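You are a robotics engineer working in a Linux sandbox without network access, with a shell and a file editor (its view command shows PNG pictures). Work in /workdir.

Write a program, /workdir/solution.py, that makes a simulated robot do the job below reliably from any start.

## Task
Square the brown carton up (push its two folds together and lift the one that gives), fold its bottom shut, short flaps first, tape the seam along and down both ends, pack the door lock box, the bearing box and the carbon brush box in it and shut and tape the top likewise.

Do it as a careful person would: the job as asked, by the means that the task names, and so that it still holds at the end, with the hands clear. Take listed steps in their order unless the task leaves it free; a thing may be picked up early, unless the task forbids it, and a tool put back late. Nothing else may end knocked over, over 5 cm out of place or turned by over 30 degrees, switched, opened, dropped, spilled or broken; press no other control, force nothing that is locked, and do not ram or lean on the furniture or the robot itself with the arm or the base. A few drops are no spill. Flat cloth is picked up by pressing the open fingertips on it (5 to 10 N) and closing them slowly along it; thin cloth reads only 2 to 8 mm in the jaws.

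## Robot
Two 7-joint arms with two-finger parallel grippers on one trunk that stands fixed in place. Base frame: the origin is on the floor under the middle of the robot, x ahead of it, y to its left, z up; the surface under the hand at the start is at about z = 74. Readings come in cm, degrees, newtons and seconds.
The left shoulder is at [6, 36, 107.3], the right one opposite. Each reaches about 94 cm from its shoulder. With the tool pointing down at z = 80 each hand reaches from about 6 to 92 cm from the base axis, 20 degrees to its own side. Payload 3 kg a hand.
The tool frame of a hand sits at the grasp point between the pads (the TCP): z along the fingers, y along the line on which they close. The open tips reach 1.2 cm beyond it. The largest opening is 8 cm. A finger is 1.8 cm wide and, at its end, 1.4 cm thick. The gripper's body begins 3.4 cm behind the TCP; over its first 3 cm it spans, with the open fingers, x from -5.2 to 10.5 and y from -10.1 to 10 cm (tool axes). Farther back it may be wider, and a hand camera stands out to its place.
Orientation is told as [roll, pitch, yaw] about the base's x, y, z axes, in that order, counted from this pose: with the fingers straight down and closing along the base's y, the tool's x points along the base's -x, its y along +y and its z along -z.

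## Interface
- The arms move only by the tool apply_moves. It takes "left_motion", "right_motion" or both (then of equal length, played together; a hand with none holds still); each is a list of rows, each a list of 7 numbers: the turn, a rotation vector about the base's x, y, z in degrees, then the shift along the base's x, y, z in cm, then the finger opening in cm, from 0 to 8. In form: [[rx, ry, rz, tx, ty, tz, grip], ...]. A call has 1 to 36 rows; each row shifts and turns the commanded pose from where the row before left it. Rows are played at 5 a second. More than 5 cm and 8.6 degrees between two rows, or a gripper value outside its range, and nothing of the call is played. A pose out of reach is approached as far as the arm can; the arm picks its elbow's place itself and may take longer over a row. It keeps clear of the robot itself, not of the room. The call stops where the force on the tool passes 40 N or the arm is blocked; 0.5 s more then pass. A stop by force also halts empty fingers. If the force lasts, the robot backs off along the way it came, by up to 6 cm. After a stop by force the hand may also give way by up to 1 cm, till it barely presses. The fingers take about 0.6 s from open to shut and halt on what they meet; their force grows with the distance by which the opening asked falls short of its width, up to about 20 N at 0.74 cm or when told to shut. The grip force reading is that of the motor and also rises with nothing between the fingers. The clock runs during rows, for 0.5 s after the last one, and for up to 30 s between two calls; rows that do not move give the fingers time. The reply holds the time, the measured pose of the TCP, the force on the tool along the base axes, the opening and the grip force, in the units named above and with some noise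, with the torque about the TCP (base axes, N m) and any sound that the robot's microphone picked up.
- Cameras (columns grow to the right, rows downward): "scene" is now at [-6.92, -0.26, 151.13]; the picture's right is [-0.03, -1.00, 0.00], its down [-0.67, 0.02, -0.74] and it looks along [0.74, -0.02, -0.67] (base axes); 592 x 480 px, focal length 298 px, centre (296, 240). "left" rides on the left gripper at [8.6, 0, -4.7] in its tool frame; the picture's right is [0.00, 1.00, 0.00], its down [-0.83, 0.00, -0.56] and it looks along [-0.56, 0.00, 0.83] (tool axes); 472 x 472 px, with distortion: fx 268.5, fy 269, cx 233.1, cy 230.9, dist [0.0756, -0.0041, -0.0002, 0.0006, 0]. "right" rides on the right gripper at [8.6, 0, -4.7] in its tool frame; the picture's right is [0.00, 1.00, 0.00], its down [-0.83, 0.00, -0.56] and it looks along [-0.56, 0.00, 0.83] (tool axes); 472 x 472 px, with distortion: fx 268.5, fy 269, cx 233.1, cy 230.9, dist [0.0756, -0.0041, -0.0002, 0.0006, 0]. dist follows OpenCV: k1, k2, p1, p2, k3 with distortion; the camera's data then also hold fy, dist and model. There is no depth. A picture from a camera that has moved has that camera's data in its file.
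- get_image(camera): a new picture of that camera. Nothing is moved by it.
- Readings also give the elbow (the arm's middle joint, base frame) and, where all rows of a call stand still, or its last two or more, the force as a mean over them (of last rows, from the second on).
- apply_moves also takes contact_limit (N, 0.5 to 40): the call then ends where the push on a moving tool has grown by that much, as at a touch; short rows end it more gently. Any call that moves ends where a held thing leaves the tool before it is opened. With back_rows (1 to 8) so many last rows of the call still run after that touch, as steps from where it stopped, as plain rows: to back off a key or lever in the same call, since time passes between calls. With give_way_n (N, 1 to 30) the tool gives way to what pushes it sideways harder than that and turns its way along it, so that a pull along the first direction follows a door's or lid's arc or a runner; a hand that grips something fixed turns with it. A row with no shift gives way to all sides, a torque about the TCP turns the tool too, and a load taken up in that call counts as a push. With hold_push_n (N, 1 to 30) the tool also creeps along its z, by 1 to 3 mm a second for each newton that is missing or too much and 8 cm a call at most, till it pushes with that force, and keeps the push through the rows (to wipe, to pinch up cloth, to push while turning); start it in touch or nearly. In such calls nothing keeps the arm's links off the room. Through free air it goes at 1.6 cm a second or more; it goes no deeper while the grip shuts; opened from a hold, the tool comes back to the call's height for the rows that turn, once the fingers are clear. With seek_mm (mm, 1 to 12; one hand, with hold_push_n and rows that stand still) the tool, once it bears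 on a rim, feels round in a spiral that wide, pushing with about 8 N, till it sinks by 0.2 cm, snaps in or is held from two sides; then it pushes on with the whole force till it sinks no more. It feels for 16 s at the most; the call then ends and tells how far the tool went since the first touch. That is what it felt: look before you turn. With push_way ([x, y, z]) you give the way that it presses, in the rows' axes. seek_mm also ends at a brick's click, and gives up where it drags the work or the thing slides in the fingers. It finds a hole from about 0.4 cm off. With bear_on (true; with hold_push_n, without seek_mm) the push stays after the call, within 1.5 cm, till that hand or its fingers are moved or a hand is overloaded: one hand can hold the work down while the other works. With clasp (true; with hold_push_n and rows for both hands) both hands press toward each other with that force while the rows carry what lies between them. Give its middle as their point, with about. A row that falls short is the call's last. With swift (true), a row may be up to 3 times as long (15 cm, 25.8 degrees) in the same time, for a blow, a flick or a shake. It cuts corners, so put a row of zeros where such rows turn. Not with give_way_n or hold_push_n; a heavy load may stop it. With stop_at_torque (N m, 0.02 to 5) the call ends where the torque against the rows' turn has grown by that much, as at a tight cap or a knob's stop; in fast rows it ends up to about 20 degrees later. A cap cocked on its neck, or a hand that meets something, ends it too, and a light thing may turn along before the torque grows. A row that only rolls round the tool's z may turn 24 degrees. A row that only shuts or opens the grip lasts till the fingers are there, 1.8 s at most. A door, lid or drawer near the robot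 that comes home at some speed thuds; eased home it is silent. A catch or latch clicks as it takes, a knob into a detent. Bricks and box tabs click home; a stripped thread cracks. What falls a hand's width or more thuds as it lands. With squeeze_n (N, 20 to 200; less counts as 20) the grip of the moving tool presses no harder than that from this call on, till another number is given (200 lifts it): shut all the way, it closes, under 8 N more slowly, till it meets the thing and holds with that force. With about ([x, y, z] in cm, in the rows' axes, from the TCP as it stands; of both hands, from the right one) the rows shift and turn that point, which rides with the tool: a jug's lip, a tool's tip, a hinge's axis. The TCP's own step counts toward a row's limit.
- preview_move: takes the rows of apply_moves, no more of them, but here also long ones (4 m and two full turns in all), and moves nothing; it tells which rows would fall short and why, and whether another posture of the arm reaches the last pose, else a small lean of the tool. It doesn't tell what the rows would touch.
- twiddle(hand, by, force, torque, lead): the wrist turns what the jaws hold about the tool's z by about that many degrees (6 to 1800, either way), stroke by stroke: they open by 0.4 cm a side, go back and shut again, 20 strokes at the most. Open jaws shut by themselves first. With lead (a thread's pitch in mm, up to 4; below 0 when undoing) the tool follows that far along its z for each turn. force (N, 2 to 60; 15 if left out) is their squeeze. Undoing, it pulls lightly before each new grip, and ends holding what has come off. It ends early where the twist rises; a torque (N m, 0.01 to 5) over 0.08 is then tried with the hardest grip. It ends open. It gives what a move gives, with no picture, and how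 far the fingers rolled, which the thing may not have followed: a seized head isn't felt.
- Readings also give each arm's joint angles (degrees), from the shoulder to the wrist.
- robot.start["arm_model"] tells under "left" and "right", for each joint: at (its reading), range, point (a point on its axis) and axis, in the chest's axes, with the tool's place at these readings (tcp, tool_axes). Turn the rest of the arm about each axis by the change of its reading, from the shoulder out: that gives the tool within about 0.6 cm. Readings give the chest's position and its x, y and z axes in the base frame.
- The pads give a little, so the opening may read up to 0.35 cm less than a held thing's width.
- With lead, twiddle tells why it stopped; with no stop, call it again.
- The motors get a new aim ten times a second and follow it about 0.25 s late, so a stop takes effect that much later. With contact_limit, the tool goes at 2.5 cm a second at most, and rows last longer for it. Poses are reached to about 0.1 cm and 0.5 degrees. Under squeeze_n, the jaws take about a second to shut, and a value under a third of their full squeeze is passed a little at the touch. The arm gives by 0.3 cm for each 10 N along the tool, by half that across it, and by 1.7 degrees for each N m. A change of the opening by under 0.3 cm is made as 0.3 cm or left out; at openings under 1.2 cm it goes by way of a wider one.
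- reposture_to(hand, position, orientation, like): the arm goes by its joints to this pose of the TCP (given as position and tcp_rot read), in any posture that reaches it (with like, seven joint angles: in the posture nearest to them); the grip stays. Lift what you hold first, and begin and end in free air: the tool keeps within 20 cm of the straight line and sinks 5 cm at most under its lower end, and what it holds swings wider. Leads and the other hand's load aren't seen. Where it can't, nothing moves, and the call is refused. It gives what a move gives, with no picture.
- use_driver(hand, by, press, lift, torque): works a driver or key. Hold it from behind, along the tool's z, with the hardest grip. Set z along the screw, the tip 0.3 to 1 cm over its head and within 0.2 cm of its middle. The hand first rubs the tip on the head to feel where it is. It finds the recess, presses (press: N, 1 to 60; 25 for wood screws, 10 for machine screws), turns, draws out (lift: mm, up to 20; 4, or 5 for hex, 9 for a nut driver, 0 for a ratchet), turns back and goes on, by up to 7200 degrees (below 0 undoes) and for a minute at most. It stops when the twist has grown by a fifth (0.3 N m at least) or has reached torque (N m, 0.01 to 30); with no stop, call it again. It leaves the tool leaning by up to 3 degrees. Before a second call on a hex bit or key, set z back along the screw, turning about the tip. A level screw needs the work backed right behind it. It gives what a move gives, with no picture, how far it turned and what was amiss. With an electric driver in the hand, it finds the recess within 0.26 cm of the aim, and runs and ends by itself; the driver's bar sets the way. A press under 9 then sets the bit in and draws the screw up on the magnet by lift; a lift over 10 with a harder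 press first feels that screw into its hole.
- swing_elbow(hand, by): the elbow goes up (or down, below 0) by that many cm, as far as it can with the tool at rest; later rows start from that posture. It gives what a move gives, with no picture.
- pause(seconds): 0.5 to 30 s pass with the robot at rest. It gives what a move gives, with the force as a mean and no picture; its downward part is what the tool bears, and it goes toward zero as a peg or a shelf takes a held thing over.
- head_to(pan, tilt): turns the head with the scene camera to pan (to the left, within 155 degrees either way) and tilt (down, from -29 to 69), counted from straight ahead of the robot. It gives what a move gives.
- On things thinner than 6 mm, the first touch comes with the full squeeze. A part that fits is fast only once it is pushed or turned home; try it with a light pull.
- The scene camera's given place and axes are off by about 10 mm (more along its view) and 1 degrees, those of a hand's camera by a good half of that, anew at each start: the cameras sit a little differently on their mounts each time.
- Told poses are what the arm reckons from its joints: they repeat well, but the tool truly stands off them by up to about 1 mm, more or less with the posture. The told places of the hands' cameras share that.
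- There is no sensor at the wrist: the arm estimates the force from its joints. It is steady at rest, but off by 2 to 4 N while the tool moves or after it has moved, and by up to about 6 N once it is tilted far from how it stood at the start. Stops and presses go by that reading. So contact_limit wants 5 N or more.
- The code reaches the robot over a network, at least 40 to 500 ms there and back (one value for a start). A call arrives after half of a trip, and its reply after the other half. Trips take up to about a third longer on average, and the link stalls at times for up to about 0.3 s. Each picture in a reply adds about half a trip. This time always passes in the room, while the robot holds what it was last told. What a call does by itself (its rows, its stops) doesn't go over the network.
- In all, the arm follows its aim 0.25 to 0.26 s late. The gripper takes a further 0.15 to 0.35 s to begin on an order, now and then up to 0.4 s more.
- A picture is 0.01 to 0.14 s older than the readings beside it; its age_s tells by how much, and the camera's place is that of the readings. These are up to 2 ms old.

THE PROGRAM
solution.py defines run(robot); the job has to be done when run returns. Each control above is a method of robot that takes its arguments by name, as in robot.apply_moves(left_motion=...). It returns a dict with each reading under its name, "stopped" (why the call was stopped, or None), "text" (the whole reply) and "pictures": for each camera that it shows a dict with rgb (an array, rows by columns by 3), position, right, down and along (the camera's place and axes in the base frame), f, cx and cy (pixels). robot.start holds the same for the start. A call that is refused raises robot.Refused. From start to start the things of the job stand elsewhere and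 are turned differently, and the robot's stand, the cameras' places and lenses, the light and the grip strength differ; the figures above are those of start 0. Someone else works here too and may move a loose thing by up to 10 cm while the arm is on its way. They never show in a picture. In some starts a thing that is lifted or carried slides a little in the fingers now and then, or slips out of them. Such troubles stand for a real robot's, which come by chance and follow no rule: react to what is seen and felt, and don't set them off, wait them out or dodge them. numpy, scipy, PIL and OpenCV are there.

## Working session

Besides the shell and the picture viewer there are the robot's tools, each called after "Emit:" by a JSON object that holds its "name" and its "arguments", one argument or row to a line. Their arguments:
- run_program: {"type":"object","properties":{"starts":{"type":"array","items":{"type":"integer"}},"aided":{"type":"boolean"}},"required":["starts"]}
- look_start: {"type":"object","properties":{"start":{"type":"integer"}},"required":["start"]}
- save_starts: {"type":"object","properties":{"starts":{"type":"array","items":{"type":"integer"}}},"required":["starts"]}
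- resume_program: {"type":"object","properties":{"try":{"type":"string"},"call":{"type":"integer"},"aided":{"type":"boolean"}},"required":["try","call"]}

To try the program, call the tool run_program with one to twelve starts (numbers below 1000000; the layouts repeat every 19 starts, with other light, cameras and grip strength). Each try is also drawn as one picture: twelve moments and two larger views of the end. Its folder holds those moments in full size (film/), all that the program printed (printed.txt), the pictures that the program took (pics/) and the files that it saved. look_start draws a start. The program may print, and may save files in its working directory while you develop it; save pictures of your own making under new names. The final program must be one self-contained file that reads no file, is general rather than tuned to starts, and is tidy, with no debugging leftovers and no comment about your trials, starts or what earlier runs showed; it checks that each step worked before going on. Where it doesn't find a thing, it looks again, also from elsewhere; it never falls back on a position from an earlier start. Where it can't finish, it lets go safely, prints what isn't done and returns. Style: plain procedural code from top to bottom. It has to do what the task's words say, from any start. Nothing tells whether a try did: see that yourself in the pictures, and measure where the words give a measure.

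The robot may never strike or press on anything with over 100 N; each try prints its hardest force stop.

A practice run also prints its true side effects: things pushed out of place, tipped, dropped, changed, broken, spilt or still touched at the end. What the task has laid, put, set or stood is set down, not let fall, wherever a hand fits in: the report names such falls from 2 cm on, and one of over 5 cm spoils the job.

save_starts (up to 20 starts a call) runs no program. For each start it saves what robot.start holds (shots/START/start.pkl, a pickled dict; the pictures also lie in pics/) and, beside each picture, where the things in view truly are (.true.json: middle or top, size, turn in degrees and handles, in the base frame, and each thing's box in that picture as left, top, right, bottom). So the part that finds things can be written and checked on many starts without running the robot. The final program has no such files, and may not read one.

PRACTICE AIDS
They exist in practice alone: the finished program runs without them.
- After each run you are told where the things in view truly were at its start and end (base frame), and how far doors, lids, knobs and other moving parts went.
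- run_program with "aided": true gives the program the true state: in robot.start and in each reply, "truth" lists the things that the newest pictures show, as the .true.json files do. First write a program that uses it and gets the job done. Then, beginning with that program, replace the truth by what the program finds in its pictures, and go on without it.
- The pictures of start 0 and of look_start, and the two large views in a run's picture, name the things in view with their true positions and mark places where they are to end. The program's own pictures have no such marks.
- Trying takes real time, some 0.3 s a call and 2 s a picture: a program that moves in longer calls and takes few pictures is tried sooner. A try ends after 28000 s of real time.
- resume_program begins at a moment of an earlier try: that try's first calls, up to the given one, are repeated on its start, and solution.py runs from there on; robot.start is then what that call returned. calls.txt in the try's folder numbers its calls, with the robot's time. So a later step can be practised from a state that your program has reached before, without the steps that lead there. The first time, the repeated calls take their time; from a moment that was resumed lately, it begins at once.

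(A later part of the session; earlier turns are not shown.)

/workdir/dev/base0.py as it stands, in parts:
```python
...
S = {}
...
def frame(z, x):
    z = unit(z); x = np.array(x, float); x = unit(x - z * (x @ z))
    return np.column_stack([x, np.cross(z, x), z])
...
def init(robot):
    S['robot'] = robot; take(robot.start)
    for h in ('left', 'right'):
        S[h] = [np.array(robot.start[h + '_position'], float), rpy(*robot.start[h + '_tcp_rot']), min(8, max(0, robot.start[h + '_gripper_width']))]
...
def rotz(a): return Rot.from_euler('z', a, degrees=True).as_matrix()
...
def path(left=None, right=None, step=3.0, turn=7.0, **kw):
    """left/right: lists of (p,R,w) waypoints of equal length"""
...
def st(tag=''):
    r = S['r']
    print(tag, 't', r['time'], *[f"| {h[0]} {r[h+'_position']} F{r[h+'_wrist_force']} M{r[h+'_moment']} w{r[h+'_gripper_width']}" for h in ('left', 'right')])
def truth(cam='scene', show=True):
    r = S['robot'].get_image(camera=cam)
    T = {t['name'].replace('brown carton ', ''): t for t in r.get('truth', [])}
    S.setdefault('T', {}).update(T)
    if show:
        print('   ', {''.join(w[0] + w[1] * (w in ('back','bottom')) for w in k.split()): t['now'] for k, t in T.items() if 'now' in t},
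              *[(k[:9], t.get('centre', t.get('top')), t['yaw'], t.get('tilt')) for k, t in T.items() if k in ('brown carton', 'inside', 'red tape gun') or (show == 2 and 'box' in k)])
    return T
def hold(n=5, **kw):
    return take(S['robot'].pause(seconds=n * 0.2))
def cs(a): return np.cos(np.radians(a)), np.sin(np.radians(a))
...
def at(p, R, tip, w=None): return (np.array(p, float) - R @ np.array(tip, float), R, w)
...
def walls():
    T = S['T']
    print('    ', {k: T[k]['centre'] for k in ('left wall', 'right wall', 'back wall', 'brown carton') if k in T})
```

View /tmp/m.png

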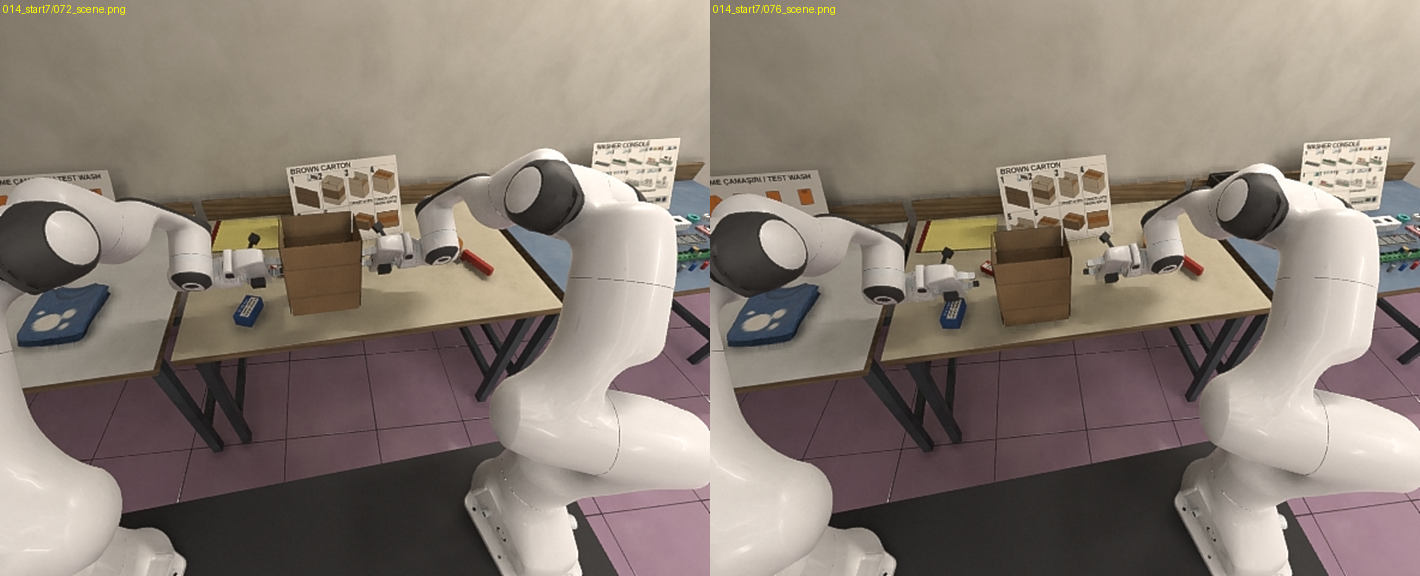

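```bash
cd /workdir; ls; ls dev runs; cat dev/base0.py; cat solution.py | tail -80
```

```text
dev
pics
runs
shots
solution.py
start0
dev:
base0.py
cam.py
kin.py
mont.py
short.txt

runs:
002_start0
003_start0
004_start13
005_start13
006_start13
007_start9
008_start9
009_start7
010_start7
011_start7
012_start7
013_start7
014_start7
import numpy as np, cv2, time, pickle
from scipy.spatial.transform import Rotation as Rot
R0 = np.diag([-1.0, 1.0, -1.0])
S = {}
def rpy(r, p, y):
    return Rot.from_euler('xyz', [r, p, y], degrees=True).as_matrix() @ R0
def to_rpy(R):
    return Rot.from_matrix(R @ R0).as_euler('xyz', degrees=True)
def unit(v):
    v = np.array(v, float); return v / np.linalg.norm(v)
def frame(z, x):
    z = unit(z); x = np.array(x, float); x = unit(x - z * (x @ z))
    return np.column_stack([x, np.cross(z, x), z])
def take(r):
    S['r'] = r
    return r
def init(robot):
    S['robot'] = robot; take(robot.start)
    for h in ('left', 'right'):
        S[h] = [np.array(robot.start[h + '_position'], float), rpy(*robot.start[h + '_tcp_rot']), min(8, max(0, robot.start[h + '_gripper_width']))]
def sync(h):
    S[h][0] = np.array(S['r'][h + '_position'], float); S[h][1] = rpy(*S['r'][h + '_tcp_rot'])
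def move(left=None, right=None, step=3.0, turn=7.0, n=1, **kw):
    goals = {h: g for h, g in (('left', left), ('right', right)) if g is not None}
    d = {}
    for h, g in goals.items():
        p = S[h][0] if g[0] is None else np.array(g[0], float)
        R = S[h][1] if g[1] is None else g[1]
        w = S[h][2] if len(g) < 3 or g[2] is None else g[2]
        rv = Rot.from_matrix(R @ S[h][1].T).as_rotvec(degrees=True)
        d[h] = (rv, p - S[h][0], w, p, R)
        n = max(n, int(np.ceil(np.linalg.norm(rv) / turn)), int(np.ceil(np.linalg.norm(p - S[h][0]) / step)))
    done = 0
    while done < n:
        k = min(36, n - done)
        args = {h + '_motion': [[*map(float, v[0] / n), *map(float, v[1] / n), float(v[2])]] * k for h, v in d.items()}
        r = take(S['robot'].apply_moves(**args, **kw))
        done += k
        if r['stopped']:
            print('STOP', r['stopped'])
            for h in d: sync(h); S[h][2] = d[h][2]
            return r
    for h, v in d.items():
        S[h] = [v[3], v[4], v[2]]
        e = np.linalg.norm(np.array(r[h + '_position']) - v[3])
        if e > 0.5: print('short', h, e, r['text'][:300]); sync(h)
    return r
CAM = np.array([8.6, 0, -4.7])
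CA = unit([-0.5624, 0, 0.8268])
def campose(eye, target, up):
    # tool pose that puts the hand camera at eye looking at target; tool +x goes toward `up`
    A = frame(np.array(target, float) - np.array(eye, float), up)
    B = frame(CA, [1, 0, 0])
    R = A @ B.T
    return np.array(eye, float) - R @ CAM, R
def snap(cam, name=None):
    r = S['robot'].get_image(camera=cam)
    return r['pictures'][cam]
Z = np.array([0, 0, 1.0])
def rotz(a): return Rot.from_euler('z', a, degrees=True).as_matrix()
def rota(ax, a): return Rot.from_rotvec(unit(ax) * a, degrees=True).as_matrix()
def path(left=None, right=None, step=3.0, turn=7.0, **kw):
    """left/right: lists of (p,R,w) waypoints of equal length"""
    goals = {h: g for h, g in (('left', left), ('right', right)) if g is not None}
    cur = {h: list(S[h]) for h in goals}
    rows = {h: [] for h in goals}; ends = {h: [] for h in goals}
    for i in range(len(next(iter(goals.values())))):
        n = 1; d = {}
        for h, gs in goals.items():
            g = gs[i]
            p = cur[h][0] if g[0] is None else np.array(g[0], float)
            R = cur[h][1] if g[1] is None else g[1]
            w = cur[h][2] if len(g) < 3 or g[2] is None else g[2]
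            rv = Rot.from_matrix(R @ cur[h][1].T).as_rotvec(degrees=True)
            d[h] = (rv, p - cur[h][0], w); cur[h] = [p, R, w]
            n = max(n, int(np.ceil(np.linalg.norm(rv) / turn - 1e-6)), int(np.ceil(np.linalg.norm(d[h][1]) / step - 1e-6)))
        for h, v in d.items():
            rows[h] += [[*map(float, v[0] / n), *map(float, v[1] / n), float(v[2])]] * n
    N = len(next(iter(rows.values())))
    for k in range(0, N, 36):
        r = take(S['robot'].apply_moves(**{h + '_motion': v[k:k + 36] for h, v in rows.items()}, **kw))
        if r['stopped']:
            print('STOP', r['stopped'])
            for h in goals: sync(h); S[h][2] = cur[h][2]
            return r
    for h in goals:
        S[h] = cur[h]
        e = np.linalg.norm(np.array(r[h + '_position']) - cur[h][0])
        if 'hold_push_n' in kw or 'give_way_n' in kw: S[h][0] = np.array(r[h + '_position'])
        elif e > 2.5: print('short', h, round(e, 2), r[h + '_joint angles']); sync(h)
    return r
def st(tag=''):
    r = S['r']
    print(tag, 't', r['time'], *[f"| {h[0]} {r[h+'_position']} F{r[h+'_wrist_force']} M{r[h+'_moment']} w{r[h+'_gripper_width']}" for h in ('left', 'right')])
def truth(cam='scene', show=True):
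    r = S['robot'].get_image(camera=cam)
    T = {t['name'].replace('brown carton ', ''): t for t in r.get('truth', [])}
    S.setdefault('T', {}).update(T)
    if show:
        print('   ', {''.join(w[0] + w[1] * (w in ('back','bottom')) for w in k.split()): t['now'] for k, t in T.items() if 'now' in t},
              *[(k[:9], t.get('centre', t.get('top')), t['yaw'], t.get('tilt')) for k, t in T.items() if k in ('brown carton', 'inside', 'red tape gun') or (show == 2 and 'box' in k)])
    return T
def hold(n=5, **kw):
    return take(S['robot'].pause(seconds=n * 0.2))
def cs(a): return np.cos(np.radians(a)), np.sin(np.radians(a))
def pos(h): return np.array(S['r'][h + '_position'], float)
def force(h): return np.array(S['r'][h + '_wrist_force'], float)
def at(p, R, tip, w=None): return (np.array(p, float) - R @ np.array(tip, float), R, w)
X = np.array([1.0, 0, 0]); Y = np.array([0, 1.0, 0])
def walls():
    T = S['T']
    print('    ', {k: T[k]['centre'] for k in ('left wall', 'right wall', 'back wall', 'brown carton') if k in T})
    return np.array(eye, float) - R @ CAM, R
def snap(cam, name=None):
    r = S['robot'].get_image(camera=cam)
    return r['pictures'][cam]
Z = np.array([0, 0, 1.0])
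def rotz(a): return Rot.from_euler('z', a, degrees=True).as_matrix()
def rota(ax, a): return Rot.from_rotvec(unit(ax) * a, degrees=True).as_matrix()
def path(left=None, right=None, step=3.0, turn=7.0, **kw):
    """left/right: lists of (p,R,w) waypoints of equal length"""
    goals = {h: g for h, g in (('left', left), ('right', right)) if g is not None}
    cur = {h: list(S[h]) for h in goals}
    rows = {h: [] for h in goals}; ends = {h: [] for h in goals}
    for i in range(len(next(iter(goals.values())))):
        n = 1; d = {}
        for h, gs in goals.items():
            g = gs[i]
            p = cur[h][0] if g[0] is None else np.array(g[0], float)
            R = cur[h][1] if g[1] is None else g[1]
            w = cur[h][2] if len(g) < 3 or g[2] is None else g[2]
            rv = Rot.from_matrix(R @ cur[h][1].T).as_rotvec(degrees=True)
            d[h] = (rv, p - cur[h][0], w); cur[h] = [p, R, w]
            n = max(n, int(np.ceil(np.linalg.norm(rv) / turn - 1e-6)), int(np.ceil(np.linalg.norm(d[h][1]) / step - 1e-6)))
        for h, v in d.items():
            rows[h] += [[*map(float, v[0] / n), *map(float, v[1] / n), float(v[2])]] * n
    N = len(next(iter(rows.values())))
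    for k in range(0, N, 36):
        r = take(S['robot'].apply_moves(**{h + '_motion': v[k:k + 36] for h, v in rows.items()}, **kw))
        if r['stopped']:
            print('STOP', r['stopped'])
            for h in goals: sync(h); S[h][2] = cur[h][2]
            return r
    for h in goals:
        S[h] = cur[h]
        e = np.linalg.norm(np.array(r[h + '_position']) - cur[h][0])
        if 'hold_push_n' in kw or 'give_way_n' in kw: S[h][0] = np.array(r[h + '_position'])
        elif e > 2.5: print('short', h, round(e, 2), r[h + '_joint angles']); sync(h)
    return r
def st(tag=''):
    r = S['r']
    print(tag, 't', r['time'], *[f"| {h[0]} {r[h+'_position']} F{r[h+'_wrist_force']} M{r[h+'_moment']} w{r[h+'_gripper_width']}" for h in ('left', 'right')])
def truth(cam='scene', show=True):
    r = S['robot'].get_image(camera=cam)
    T = {t['name'].replace('brown carton ', ''): t for t in r.get('truth', [])}
    S.setdefault('T', {}).update(T)
    if show:
        print('   ', {''.join(w[0] + w[1] * (w in ('back','bottom')) for w in k.split()): t['now'] for k, t in T.items() if 'now' in t},
              *[(k[:9], t.get('centre', t.get('top')), t['yaw'], t.get('tilt')) for k, t in T.items() if k in ('brown carton', 'inside', 'red tape gun') or (show == 2 and 'box' in k)])
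    return T
def hold(n=5, **kw):
    return take(S['robot'].pause(seconds=n * 0.2))
def cs(a): return np.cos(np.radians(a)), np.sin(np.radians(a))
def pos(h): return np.array(S['r'][h + '_position'], float)
def force(h): return np.array(S['r'][h + '_wrist_force'], float)
def at(p, R, tip, w=None): return (np.array(p, float) - R @ np.array(tip, float), R, w)
X = np.array([1.0, 0, 0]); Y = np.array([0, 1.0, 0])
def walls():
    T = S['T']
    print('    ', {k: T[k]['centre'] for k in ('left wall', 'right wall', 'back wall', 'brown carton') if k in T})
def run(robot):
    init(robot)
    a=np.radians(-80)
    el=np.array([np.cos(a),np.sin(a),0]);eh=np.array([-np.sin(a),np.cos(a),0])
    c=np.array([65.95,-12.6,81.3])
    def clasp(c,el,half,roll,dz=0):
        eh=np.cross(Z,el); x=Z*cs(roll)[0]+eh*cs(roll)[1]
        return at(c-el*half+Z*dz,frame(el,x),[0,0,1.2],6),at(c+el*half+Z*dz,frame(-el,x),[0,0,1.2],6)
    def both(ps,**kw): return path(left=[p[0] for p in ps],right=[p[1] for p in ps],**kw)
    path(right=[(S['right'][0]+Z*6+el*8,None)])
    both([clasp(c,el,16,-30,16),clasp(c,el,14,-30,1),clasp(c,el,11,-30,1)]);st()
    print(S['r']['left_joint angles'],S['r']['right_joint angles'])
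    both([clasp(c,el,9.9,-30,1)],step=0.3);st();truth();walls()
    c2=np.array([66,-5,74+17.])
    both([clasp(c+Z*8,el,9.9,-30,1)],step=1.5);st()
    both([clasp(c2,-Y,9.9,-30)],step=1.5,turn=3);st()
    both([clasp(c2,-Y,9.9,r) for r in range(-20,61,10)],turn=5);st();truth();walls()
    print(S['r']['left_joint angles'],S['r']['right_joint angles'])
    c2[2]=74+12.3+0.3
    both([clasp(c2,-Y,9.9,60)],step=1);st();truth();walls()
    both([clasp(c2-Z*0.4,-Y,9.9,60),clasp(c2-Z*0.4,-Y,11,60),clasp(c2,-Y,16,60)],step=0.7);st();truth();walls()
    print({k:(t.get('pivot'),t['centre']) for k,t in S['T'].items() if 'flap' in k})
```

```bash
cd /workdir; ls runs/014_start7 runs/014_start7/pics runs/014_start7/film; tail -5 runs/014_start7/calls.txt; tail -12 runs/014_start7/printed.txt; cat dev/short.txt | head -30; cat shots/7/pics/*scene*.true.json | head -c 5000
```

```text
runs/014_start7:
calls.txt
film
film.png
pics
printed.txt
solution.py

runs/014_start7/film:
00_33s.png
01_40s.png
02_55s.png
03_60s.png
04_72s.png
05_77s.png
06_86s.png
07_93s.png
08_104s.png
09_105s.png
10_111s.png
11_111s.png

runs/014_start7/pics:
062_scene.json
062_scene.png
067_scene.json
067_scene.png
072_scene.json
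072_scene.png
074_scene.json
074_scene.png
076_scene.json
076_scene.png
54 104.5 s get_image
55 106.7 s apply_moves
56 107.2 s get_image
57 110.6 s apply_moves
58 111.0 s get_image
 t 99.5 | l [66.19, 6.58, 90.93] F[4.3, 8.9, 2.1] M[0.35, -0.24, -0.67] w5.96 | r [66.1, -16.57, 90.87] F[-0.3, -6.8, -1.7] M[0.25, 0.01, 0.05] w5.96
 t 104.0 | l [66.24, 6.6, 90.94] F[4.4, 11.2, 0.9] M[-0.02, -0.33, -0.59] w5.96 | r [66.07, -16.51, 90.96] F[-0.5, -6.7, -1.8] M[0.31, 0.2, 0.08] w5.96
    {'lw': 90.0, 'ltf': 0.0, 'rbof': -0.0, 'lbof': 0.0, 'baw': 90.0, 'batf': 0.0, 'babof': 0.0, 'ftf': 0.1, 'fbof': 0.0} ('brown car', [57.9, -4.9, 91.0], -90.0, 90) ('red tape ', [81.4, -55.6, 76.9], 23.0, 0)
     {'left wall': [65.1, 5.2, 91.0], 'right wall': [67.8, -22.6, 81.4], 'back wall': [72.2, -5.0, 90.9], 'brown carton': [57.9, -4.9, 91.0]}
[-6.3, 44.0, 18.0, 103.0, 88.7, 76.0, 93.8] [-22.7, 44.2, 25.1, 105.7, 77.1, 77.8, 94.7]
 t 106.7 | l [66.19, 6.62, 86.55] F[4.6, 8.7, 2.8] M[0.08, -0.22, -0.73] w5.96 | r [66.07, -16.52, 86.59] F[-1.1, -7.3, -0.5] M[0.22, 0.17, 0.03] w5.96
    {'lw': 90.0, 'ltf': 0.0, 'rbof': -0.0, 'lbof': 0.0, 'baw': 90.0, 'batf': 0.0, 'babof': 0.0, 'ftf': 0.1, 'fbof': 0.0} ('brown car', [57.9, -4.9, 86.6], -90.0, 90) ('red tape ', [81.4, -55.6, 76.9], 23.0, 0)
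     {'left wall': [65.2, 5.2, 86.6], 'right wall': [67.8, -22.6, 81.4], 'back wall': [72.3, -5.0, 86.5], 'brown carton': [57.9, -4.9, 86.6]}
 t 110.6 | l [66.04, 12.24, 86.66] F[4.9, 1.5, 1.7] M[0.01, -0.24, -0.64] w5.96 | r [66.0, -22.16, 86.66] F[0.2, 4.5, -2.2] M[0.29, 0.14, 0.1] w5.96
    {'lw': 89.6, 'lbof': 0.0, 'rbof': -0.0, 'ltf': 0.0, 'baw': 90.4, 'babof': 0.0, 'batf': 0.0, 'fbof': 0.0, 'ftf': 0.1} ('brown car', [57.7, -4.9, 86.1], -90.0, 90) ('red tape ', [81.4, -55.6, 76.9], 23.0, 0)
     {'left wall': [65.0, 5.2, 86.1], 'right wall': [67.8, -22.6, 81.4], 'back wall': [72.1, -5.0, 86.1], 'brown carton': [57.7, -4.9, 86.1]}
{'left top flap': ([65.0, 5.2, 81.5], [65.0, 5.2, 77.9]), 'right bottom flap': ([64.8, -15.1, 90.8], [64.8, -15.1, 94.4]), 'left bottom flap': ([65.0, 5.2, 90.8], [65.0, 5.2, 94.4]), 'back bottom flap': ([72.1, -5.0, 91.2], [72.1, -5.0, 94.8]), 'back top flap': ([72.1, -5.0, 81.1], [72.1, -5.0, 77.5]), 'front top flap': ([57.7, -4.9, 81.1], [57.7, -4.9, 77.5]), 'front bottom flap': ([57.7, -4.9, 91.2], [57.7, -4.9, 94.8])}
{"time_s": 0.0, "things": [{"name": "brown carton", "centre": [66.0, -12.8, 74.2], "size": [20.0, 10.1, 0.4], "yaw": -80.0, "tilt": 0, "foot_top_z": [74.0, 74.3]}, {"name": "door lock box", "centre": [64.7, 18.5, 76.0], "size": [9.2, 5.2, 4.0], "yaw": 158.0, "tilt": 0, "foot_top_z": [74.0, 78.0], "box": [221, 238, 246, 265]}, {"name": "brown carton inside", "top": [61.6, -13.6, 81.3], "size": [18.8, 12.8], "yaw": -80.0}, {"name": "bearing box", "centre": [83.3, 24.3, 75.0], "size": [5.2, 5.2, 2.0], "yaw": -155.0, "tilt": 0, "foot_top_z": [74.0, 76.0], "box": [217, 216, 234, 229]}, {"name": "carbon brush box", "centre": [83.4, 8.0, 75.3], "size": [7.5, 4.0, 2.6], "yaw": 49.0, "tilt": 0, "foot_top_z": [74.0, 76.6], "box": [254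, 212, 273, 228]}, {"name": "brown carton back bottom flap", "centre": [59.9, -28.1, 75.1], "handles": [[57.8, -31.7, 75.1]], "moves": "turns", "axis": [0.17, -0.98, 0.0], "pivot": [63.4, -27.5, 75.1], "now": 0.0, "shut_open": [90.0, 0.0], "box": [331, 247, 387, 270]}, {"name": "brown carton back wall", "centre": [68.4, -26.6, 75.1], "moves": "turns", "axis": [-0.98, -0.17, 0.0], "pivot": [70.1, -36.4, 74.9], "now": 178.0, "shut_open": [90.0, 0.0], "box": [322, 230, 379, 256]}, {"name": "brown carton front bottom flap", "centre": [57.5, -14.3, 74.2], "handles": [[54.2, -11.6, 74.2]], "moves": "turns", "axis": [-0.17, 0.98, 0.0], "pivot": [61.0, -13.7, 74.2], "now": 0.0, "shut_open": [90.0, 0.0], "box": [295, 257, 351, 278]}, {"name": "brown carton left bottom flap", "centre": [57.4, -11.3, 74.8], "handles": [[55.1, -13.9, 74.9]], "moves": "turns", "axis": [0.17, -0.98, 0.03], "pivot": [60.9, -10.6, 74.8], "now": 0.0, "shut_open": [90.0, 0.0], "box": [295, 255, 335, 277]}, {"name": "brown carton left wall", "centre": [65.5, -9.8, 74.8], "moves": "turns", "axis": [-0.98, -0.17, 0.0], "pivot": [66.7, -16.7, 74.9], "now": 2.0, "shut_open": [90.0, 0.0], "box": [288, 238, 330, 262]}, {"name": "brown carton back top flap", "centre": [76.9, -25.1, 75.1], "handles": [[79.6, -24.6, 75.1]], "moves": "turns", "axis": [-0.17, 0.98, 0.0], "pivot": [73.4, -25.7, 75.1], "now": 0.0, "shut_open": [90.0, 0.0], "box": [318, 219, 367, 237]}, {"name": "brown carton front top flap", "centre": [74.5, -11.3, 74.2], "handles": [[77.2, -10.8, 74.2]], "moves": "turns", "axis": [0.17, -0.98, 0.0], "pivot": [71.0, -11.9, 74.2], "now": 0.0, "shut_open": [90.0, 0.0]}, {"name": "brown carton left top flap", "centre": [73.6, -8.4, 74.8], "handles": [[76.3, -7.9, 74.8]], "moves": "turns", "axis": [-0.17,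 0.98, -0.03], "pivot": [70.1, -9.0, 74.8], "now": 0.0, "shut_open": [90.0, 0.0], "box": [286, 226, 322, 244]}, {"name": "red tape gun", "centre": [81.4, -55.6, 76.9], "size": [30.7, 12.5, 5.8], "yaw": 23.0, "tilt": 0, "foot_top_z": [74.0, 79.8], "handles": [[73.4, -60.8, 76.9]], "box": [391, 201, 445, 240]}]}
```

View /workdir/start0/pics/000_scene.png

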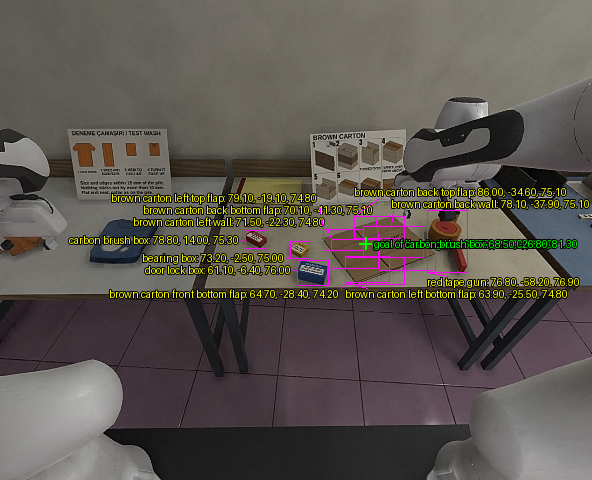

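```bash
cd /workdir; cat dev/base0.py - > solution.py <<'EOF'
def run(robot):
    init(robot)
    c=np.array([64.9,-4.95,90.8])
    # short flaps: leaning tools, y along the carton length
    def sf(side,ang,r=3.2,lean=25,up=0):
        o=Y*side
        R=frame(-Z*cs(lean)[0]-o*cs(lean)[1],-X)
        d=Z*cs(ang)[0]-o*cs(ang)[1]; n=o*cs(ang)[0]+Z*cs(ang)[1]
        p=c+o*10.15+d*r+n*1.0+Z*up
        sy=np.sign(R[:,1]@-o)
        return at(p,R,[0,sy*2.7,0.5],4)
    def both(ps,**kw): return path(left=[p[0] for p in ps],right=[p[1] for p in ps],**kw)
    both([((S['left'][0]+Y*4+Z*10,None),(S['right'][0]-Y*4+Z*10,None))])
    both([(sf(1,-40,5,up=8),sf(-1,-40,5,up=8)),(sf(1,-20,4),sf(-1,-20,4))]);st()
    print(S['r']['left_joint angles'],S['r']['right_joint angles'])
    for amax in (60,90,120,145):
        both([(sf(1,a),sf(-1,a)) for a in list(range(-10,amax,10))+[amax]],step=1);st(amax);truth()
        both([(sf(1,a),sf(-1,a)) for a in range(amax,-21,-20)],step=1);truth()
    walls()
    both([(sf(1,-40,5,up=8),sf(-1,-40,5,up=8))]);truth()
EOF
```

```text
(no output)
```

Emit:
{"name": "resume_program", "arguments": {
  "try": "runs/014_start7",
  "call": 58,
  "aided": true
}}

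```text
start 7: the program ran to its end; ended at 156 s after 20 calls; force stops 0; side effects: none; picture: runs/015_start7/film.png
truly, at the start (base frame, cm): brown carton middle [66.0, -12.8, 74.2], turned -80.0 degrees; door lock box middle [64.7, 18.5, 76.0], turned 158.0 degrees; brown carton inside top [61.6, -13.6, 81.3], turned -80.0 degrees; bearing box middle [83.3, 24.3, 75.0], turned -155.0 degrees; carbon brush box middle [83.4, 8.0, 75.3], turned 49.0 degrees; brown carton back bottom flap middle [59.9, -28.1, 75.1], turned to 0.0 degrees (shut 90.0, open 0.0); brown carton back wall middle [68.4, -26.6, 75.1], turned to 178.0 degrees (shut 90.0, open 0.0); brown carton front bottom flap middle [57.5, -14.3, 74.2], turned to 0.0 degrees (shut 90.0, open 0.0); brown carton left bottom flap middle [57.4, -11.3, 74.8], turned to 0.0 degrees (shut 90.0, open 0.0); brown carton left wall middle [65.5, -9.8, 74.8], turned to 2.0 degrees (shut 90.0, open 0.0); brown carton back top flap middle [76.9, -25.1, 75.1], turned to 0.0 degrees (shut 90.0, open 0.0); brown carton front top flap middle [74.5, -11.3, 74.2], turned to 0.0 degrees (shut 90.0, open 0.0); brown carton left top flap middle [73.6, -8.4, 74.8], turned to 0.0 degrees (shut 90.0, open 0.0); red tape gun middle [81.4, -55.6, 76.9], turned 23.0 degrees
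truly, at the end (base frame, cm): brown carton middle [57.7, -5.1, 86.1], turned -89.0 degrees; door lock box middle [64.1, 19.9, 76.0], turned 169.0 degrees; brown carton inside top [64.9, -4.9, 90.6], turned -89.0 degrees; bearing box middle [83.3, 24.3, 75.0], turned -155.0 degrees; carbon brush box middle [83.4, 8.0, 75.3], turned 49.0 degrees; brown carton right bottom flap middle [65.2, -11.9, 91.7], turned to 76.3 degrees (shut 90.0, open 0.0); brown carton left bottom flap middle [64.6, 1.5, 91.5], turned to 79.7 degrees (shut 90.0, open 0.0); brown carton right wall middle [65.1, -15.4, 86.1], turned to 87.7 degrees (shut 90.0, open 0.0); brown carton left wall middle [64.7, 5.0, 86.1], turned to 87.7 degrees (shut 90.0, open 0.0); brown carton back bottom flap middle [72.1, -5.3, 94.8], turned to 0.0 degrees (shut 90.0, open 0.0); brown carton front bottom flap middle [57.7, -5.1, 94.8], turned to 0.0 degrees (shut 90.0, open 0.0); brown carton back wall middle [72.1, -5.3, 86.1], turned to 92.3 degrees (shut 90.0, open 0.0); brown carton right top flap middle [65.1, -15.4, 77.9], turned to -0.0 degrees (shut 90.0, open 0.0); brown carton left top flap middle [64.7, 5.0, 77.9], turned to 0.0 degrees (shut 90.0, open 0.0); brown carton back top flap middle [72.1, -5.3, 77.5], turned to 0.4 degrees (shut 90.0, open 0.0); brown carton front top flap middle [57.8, -5.1, 77.5], turned to 1.0 degrees (shut 90.0, open 0.0)
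truly, parts that move: brown carton back bottom flap turns from 90 (shut) to 0 (open) degrees: 0 at the start, 0 to 0 on the way, 0 at the end; brown carton back wall turns from 90 (shut) to 0 (open) degrees: 178 at the start, 89.9 to 178 on the way, 92.3 at the end; brown carton front bottom flap turns from 90 (shut) to 0 (open) degrees: 0 at the start, 0 to 0 on the way, 0 at the end; brown carton left bottom flap turns from 90 (shut) to 0 (open) degrees: 0 at the start, 0 to 146.1 on the way, 79.7 at the end; brown carton left wall turns from 90 (shut) to 0 (open) degrees: 2 at the start, 2 to 90.1 on the way, 87.7 at the end; brown carton back top flap turns from 90 (shut) to 0 (open) degrees: 0 at the start, 0 to 1.4 on the way, 0.4 at the end; brown carton front top flap turns from 90 (shut) to 0 (open) degrees: 0 at the start, -0.4 to 1 on the way, 1 at the end; brown carton left top flap turns from 90 (shut) to 0 (open) degrees: 0 at the start, 0 to 0 on the way, 0 at the end
 None)
    {'rbof': 33.0, 'rw': 89.0, 'lbof': 18.1, 'lw': 89.0, 'rtf': -0.0, 'babof': 0.0, 'fbof': 0.0, 'ltf': 0.0, 'baw': 91.0, 'batf': 0.4, 'ftf': 0.4} ('brown car', [57.7, -6.4, 86.1], -90.0, 90) ('inside', [64.9, -6.4, 90.6], -90.0, None)
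90 t 129.4 | l [65.15, 5.1, 91.56] F[2.8, 9.0, 9.3] M[-0.27, 0.12, -0.12] w3.92 | r [65.04, -14.94, 91.48] F[-1.3, -6.4, 7.2] M[-0.07, -0.18, 0.23] w4.0
    {'rbof': 87.0, 'lbof': 77.8, 'rw': 88.2, 'lw': 88.2, 'babof': 0.0, 'fbof': 0.0, 'baw': 91.8, 'rtf': -0.0, 'ltf': 0.0, 'batf': 1.4, 'ftf': -0.4} ('brown car', [58.0, -5.7, 86.1], -90.0, 90) ('inside', [65.1, -5.7, 90.6], -90.0, None)
    {'rbof': 45.3, 'lbof': 40.0, 'rw': 87.7, 'lw': 87.7, 'babof': 0.0, 'fbof': 0.0, 'rtf': -0.0, 'ltf': 0.0, 'baw': 92.3, 'batf': 0.4, 'ftf': 1.0} ('brown car', [57.8, -5.8, 86.1], -90.0, 90) ('inside', [64.9, -5.8, 90.6], -90.0, None)
120 t 137.7 | l [64.99, 4.56, 89.67] F[2.0, 1.5, 7.7] M[-0.29, -0.02, -0.09] w4.0 | r [64.95, -14.64, 89.64] F[-0.4, -2.3, 8.2] M[0.02, -0.04, 0.18] w4.0
    {'rbof': 115.9, 'lbof': 124.0, 'lw': 87.7, 'rw': 87.7, 'rtf': -0.0, 'ltf': 0.0, 'baw': 92.3, 'babof': 0.0, 'fbof': 0.0, 'batf': 0.8, 'ftf': 0.7} ('brown car', [57.9, -5.4, 86.1], -90.0, 90) ('inside', [65.0, -5.3, 90.6], -90.0, None)
    {'rbof': 62.1, 'rw': 87.5, 'lw': 87.5, 'lbof': 66.9, 'rtf': -0.0, 'ltf': 0.0, 'babof': 0.0, 'fbof': 0.0, 'baw': 92.5, 'batf': 0.5, 'ftf': 0.9} ('brown car', [57.8, -5.2, 86.1], -89.0, 90) ('inside', [65.0, -5.1, 90.6], -89.0, None)
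145 t 147.4 | l [64.95, 5.12, 88.28] F[2.7, -0.6, 4.0] M[-0.21, 0.1, -0.08] w4.0 | r [64.91, -15.1, 88.17] F[0.5, 3.0, 2.8] M[-0.05, -0.03, 0.07] w4.0
    {'rbof': 140.3, 'rw': 87.2, 'lw': 87.2, 'lbof': 146.1, 'rtf': -0.0, 'ltf': 0.0, 'baw': 92.8, 'babof': 0.0, 'fbof': 0.0, 'batf': 0.3, 'ftf': 1.0} ('brown car', [57.8, -5.0, 86.1], -89.0, 90) ('inside', [64.9, -4.9, 90.6], -89.0, None)
    {'rbof': 76.3, 'rw': 87.7, 'lw': 87.7, 'lbof': 79.7, 'rtf': -0.0, 'ltf': 0.0, 'babof': 0.0, 'fbof': 0.0, 'baw': 92.3, 'batf': 0.4, 'ftf': 1.0} ('brown car', [57.7, -5.1, 86.1], -89.0, 90) ('inside', [64.9, -4.9, 90.6], -89.0, None)
     {'left wall': [64.7, 5.0, 86.1], 'right wall': [65.1, -15.4, 86.1], 'back wall': [72.1, -5.3, 86.1], 'brown carton': [57.7, -5.1, 86.1]}
    {'rbof': 76.3, 'lbof': 79.7, 'rw': 87.7, 'lw': 87.7, 'babof': 0.0, 'fbof': 0.0, 'baw': 92.3, 'rtf': -0.0, 'ltf': 0.0, 'batf': 0.4, 'ftf': 1.0} ('brown car', [57.7, -5.1, 86.1], -89.0, 90) ('inside', [64.9, -4.9, 90.6], -89.0, None)
```

```bash
cd /workdir; tail -3 runs/015_start7/calls.txt; cat dev/base0.py - > solution.py <<'EOF'
def run(robot):
    init(robot)
    def both(ps,**kw): return path(left=[p[0] for p in ps],right=[p[1] for p in ps],**kw)
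    c=np.array([64.9,-5.2,0]); yaw=1.0
    path(left=[(S['left'][0]+Y*15+Z*3,None)])
    def pin(c,a,z,w):
        n=rotz(a)@X
        return (c-n*7.2+Z*z,frame(-Z,rotz(a)@Y),w)
    path(right=[pin(c,yaw,104,4),pin(c,yaw,96.8,4)]);st()
    path(right=[pin(c,yaw,96.8,0)]);hold(5);st()
    c2=np.array([67,-8,0.])
    path(right=[pin(c+(c2-c)*t,yaw+(90-yaw)*t,96.9,0) for t in np.linspace(0,1,19)[1:]],turn=5);st()
    path(right=[pin(c2,90,96.9,4)]);path(right=[pin(c2,90,104,4)]);truth();walls()
    T=S['T']; c=np.array(T['inside']['top']);c[2]=91.2
    def sf(side,ang,r=3.4,lean=35,up=0):
        o=Y*side
        R=frame(-Z*cs(lean)[0]-o*cs(lean)[1],-X)
        d=Z*cs(ang)[0]-o*cs(ang)[1]; n=o*cs(ang)[0]+Z*cs(ang)[1]
        p=c+o*7.2+d*r+n*0.9+Z*up
        sy=np.sign(R[:,1]@-o)
        return at(p,R,[0,sy*4.7,0.6],8)
    both([(sf(1,-50,6,up=10),sf(-1,-50,6,up=10)),(sf(1,-30,5),sf(-1,-30,5))]);st()
    for a in (10,30,50,70,88):
        both([(sf(1,b,5-b/60),sf(-1,b,5-b/60)) for b in (a-10,a)],step=1);st(a);truth()
    both([(sf(1,b),sf(-1,b)) for b in (60,30,0)]+[(sf(1,-50,6,up=10),sf(-1,-50,6,up=10))],step=1.5);truth();walls()
EOF
```

```text
76 152.9 s get_image
77 154.8 s apply_moves
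78 155.2 s get_image
```

Emit:
{"name": "resume_program", "arguments": {
  "try": "runs/015_start7",
  "call": 78,
  "aided": true
}}

```text
start 7: the program ran to its end; ended at 192 s after 21 calls; force stops 4, the hardest at 49 N; side effects: wc carton back bottom is still touched; wc carton front bottom is still touched; picture: runs/016_start7/film.png
truly, at the start (base frame, cm): brown carton middle [66.0, -12.8, 74.2], turned -80.0 degrees; door lock box middle [64.7, 18.5, 76.0], turned 158.0 degrees; brown carton inside top [61.6, -13.6, 81.3], turned -80.0 degrees; bearing box middle [83.3, 24.3, 75.0], turned -155.0 degrees; carbon brush box middle [83.4, 8.0, 75.3], turned 49.0 degrees; brown carton back bottom flap middle [59.9, -28.1, 75.1], turned to 0.0 degrees (shut 90.0, open 0.0); brown carton back wall middle [68.4, -26.6, 75.1], turned to 178.0 degrees (shut 90.0, open 0.0); brown carton front bottom flap middle [57.5, -14.3, 74.2], turned to 0.0 degrees (shut 90.0, open 0.0); brown carton left bottom flap middle [57.4, -11.3, 74.8], turned to 0.0 degrees (shut 90.0, open 0.0); brown carton left wall middle [65.5, -9.8, 74.8], turned to 2.0 degrees (shut 90.0, open 0.0); brown carton back top flap middle [76.9, -25.1, 75.1], turned to 0.0 degrees (shut 90.0, open 0.0); brown carton front top flap middle [74.5, -11.3, 74.2], turned to 0.0 degrees (shut 90.0, open 0.0); brown carton left top flap middle [73.6, -8.4, 74.8], turned to 0.0 degrees (shut 90.0, open 0.0); red tape gun middle [81.4, -55.6, 76.9], turned 23.0 degrees
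truly, at the end (base frame, cm): brown carton middle [68.2, -15.6, 86.1], turned -2.0 degrees; door lock box middle [64.1, 19.9, 76.0], turned 169.0 degrees; brown carton inside top [68.5, -8.4, 90.6], turned -2.0 degrees; bearing box middle [83.3, 24.3, 75.0], turned -155.0 degrees; carbon brush box middle [83.4, 8.0, 75.3], turned 49.0 degrees; brown carton front bottom flap middle [68.2, -14.7, 94.7], turned to 14.9 degrees (shut 90.0, open 0.0); brown carton back bottom flap middle [68.9, -2.0, 94.7], turned to 11.8 degrees (shut 90.0, open 0.0); brown carton back wall middle [68.9, -1.2, 86.1], turned to 90.4 degrees (shut 90.0, open 0.0); brown carton left bottom flap middle [61.9, -8.2, 91.5], turned to 79.8 degrees (shut 90.0, open 0.0); brown carton right bottom flap middle [75.2, -8.7, 91.6], turned to 77.1 degrees (shut 90.0, open 0.0); brown carton left wall middle [58.4, -8.0, 86.1], turned to 89.6 degrees (shut 90.0, open 0.0); brown carton front top flap middle [68.2, -15.6, 77.5], turned to -0.2 degrees (shut 90.0, open 0.0); brown carton back top flap middle [68.9, -1.3, 77.5], turned to 1.4 degrees (shut 90.0, open 0.0); brown carton right wall middle [78.7, -8.8, 86.1], turned to 89.6 degrees (shut 90.0, open 0.0); brown carton left top flap middle [58.4, -8.0, 77.9], turned to 0.0 degrees (shut 90.0, open 0.0); leaflet middle [106.2, -18.8, 87.3], turned -83.0 degrees
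truly, parts that move: brown carton back bottom flap turns from 90 (shut) to 0 (open) degrees: 0 at the start, 0 to 12.9 on the way, 11.8 at the end; brown carton back wall turns from 90 (shut) to 0 (open) degrees: 178 at the start, 90.2 to 178 on the way, 90.4 at the end; brown carton front bottom flap turns from 90 (shut) to 0 (open) degrees: 0 at the start, -0.4 to 15.2 on the way, 14.9 at the end; brown carton left bottom flap turns from 90 (shut) to 0 (open) degrees: 0 at the start, 0 to 146.1 on the way, 79.8 at the end; brown carton left wall turns from 90 (shut) to 0 (open) degrees: 2 at the start, 2 to 89.8 on the way, 89.6 at the end; brown carton back top flap turns from 90 (shut) to 0 (open) degrees: 0 at the start, 0 to 1.4 on the way, 1.4 at the end; brown carton front top flap turns from 90 (shut) to 0 (open) degrees: 0 at the start, -0.4 to 1 on the way, -0.2 at the end; brown carton left top flap turns from 90 (shut) to 0 (open) degrees: 0 at the start, 0 to 0 on the way, 0 at the end
.4, 7.2] M[-0.88, 0.01, -0.42] w7.73 | r [67.08, -19.17, 93.7] F[-1.3, -20.2, 4.4] M[0.62, -0.02, 0.09] w7.77
    {'fbof': 14.7, 'babof': 12.9, 'baw': 90.3, 'lbof': 79.7, 'rbof': 77.0, 'lw': 89.7, 'rw': 89.7, 'batf': 0.5, 'ltf': 0.0, 'rtf': -0.0} ('brown car', [67.0, -15.4, 86.1], -4.0, 90) ('inside', [67.5, -8.3, 90.6], -4.0, None)
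STOP stopped in row 2 (left hand): the force on the tool passed its limit at 42 N (the readings are from after the stop); the commanded pose is now the measured one
50 t 183.8 | l [67.51, 2.87, 93.6] F[2.6, 8.2, 0.6] M[-0.44, 0.07, -0.35] w7.88 | r [67.39, -19.4, 93.59] F[-0.5, -6.8, 1.3] M[0.15, -0.03, 0.05] w7.92
    {'fbof': 15.1, 'babof': 12.7, 'baw': 90.3, 'lbof': 79.7, 'rbof': 77.6, 'lw': 89.7, 'rw': 89.7, 'batf': 0.3, 'ltf': 0.0, 'rtf': -0.0} ('brown car', [67.4, -15.5, 86.1], -3.0, 90) ('inside', [67.8, -8.4, 90.6], -3.0, None)
STOP stopped in row 4 (left hand): the force on the tool passed its limit at 49 N (the readings are from after the stop); the commanded pose is now the measured one
70 t 186.3 | l [67.72, 2.71, 93.57] F[-0.7, 10.0, 4.5] M[-0.28, -0.12, -0.3] w7.84 | r [67.65, -19.44, 93.52] F[-1.2, -7.9, 0.1] M[0.32, -0.05, 0.02] w7.92
    {'fbof': 15.2, 'babof': 12.4, 'baw': 90.4, 'lbof': 79.7, 'rbof': 77.5, 'lw': 89.6, 'rw': 89.6, 'batf': 1.0, 'ltf': 0.0, 'rtf': -0.0} ('brown car', [67.7, -15.6, 86.1], -3.0, 90) ('inside', [68.1, -8.4, 90.6], -3.0, None)
STOP stopped in row 4 (left hand): the force on the tool passed its limit at 48 N (the readings are from after the stop); the commanded pose is now the measured one
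88 t 188.7 | l [67.99, 2.81, 93.54] F[1.8, 9.3, 3.0] M[-0.37, 0.11, -0.28] w7.88 | r [67.93, -19.42, 93.49] F[-1.3, -7.9, 1.6] M[0.25, -0.04, 0.06] w7.92
    {'fbof': 15.0, 'babof': 12.1, 'baw': 90.4, 'lbof': 79.7, 'rbof': 77.3, 'lw': 89.6, 'batf': 1.3, 'rw': 89.6, 'ltf': 0.0, 'rtf': -0.0} ('brown car', [68.0, -15.6, 86.1], -3.0, 90) ('inside', [68.3, -8.4, 90.6], -3.0, None)
STOP stopped in row 4 (left hand): the force on the tool passed its limit at 47 N (the readings are from after the stop); the commanded pose is now the measured one
    {'fbof': 14.9, 'babof': 11.7, 'baw': 90.4, 'lbof': 79.8, 'rbof': 77.1, 'lw': 89.6, 'batf': 1.4, 'rw': 89.6, 'ltf': 0.0, 'rtf': -0.0} ('brown car', [68.2, -15.6, 86.1], -2.0, 90) ('inside', [68.5, -8.4, 90.6], -2.0, None)
     {'left wall': [58.4, -8.0, 86.1], 'right wall': [78.7, -8.8, 86.1], 'back wall': [68.9, -1.2, 86.1], 'brown carton': [68.2, -15.6, 86.1]}
```

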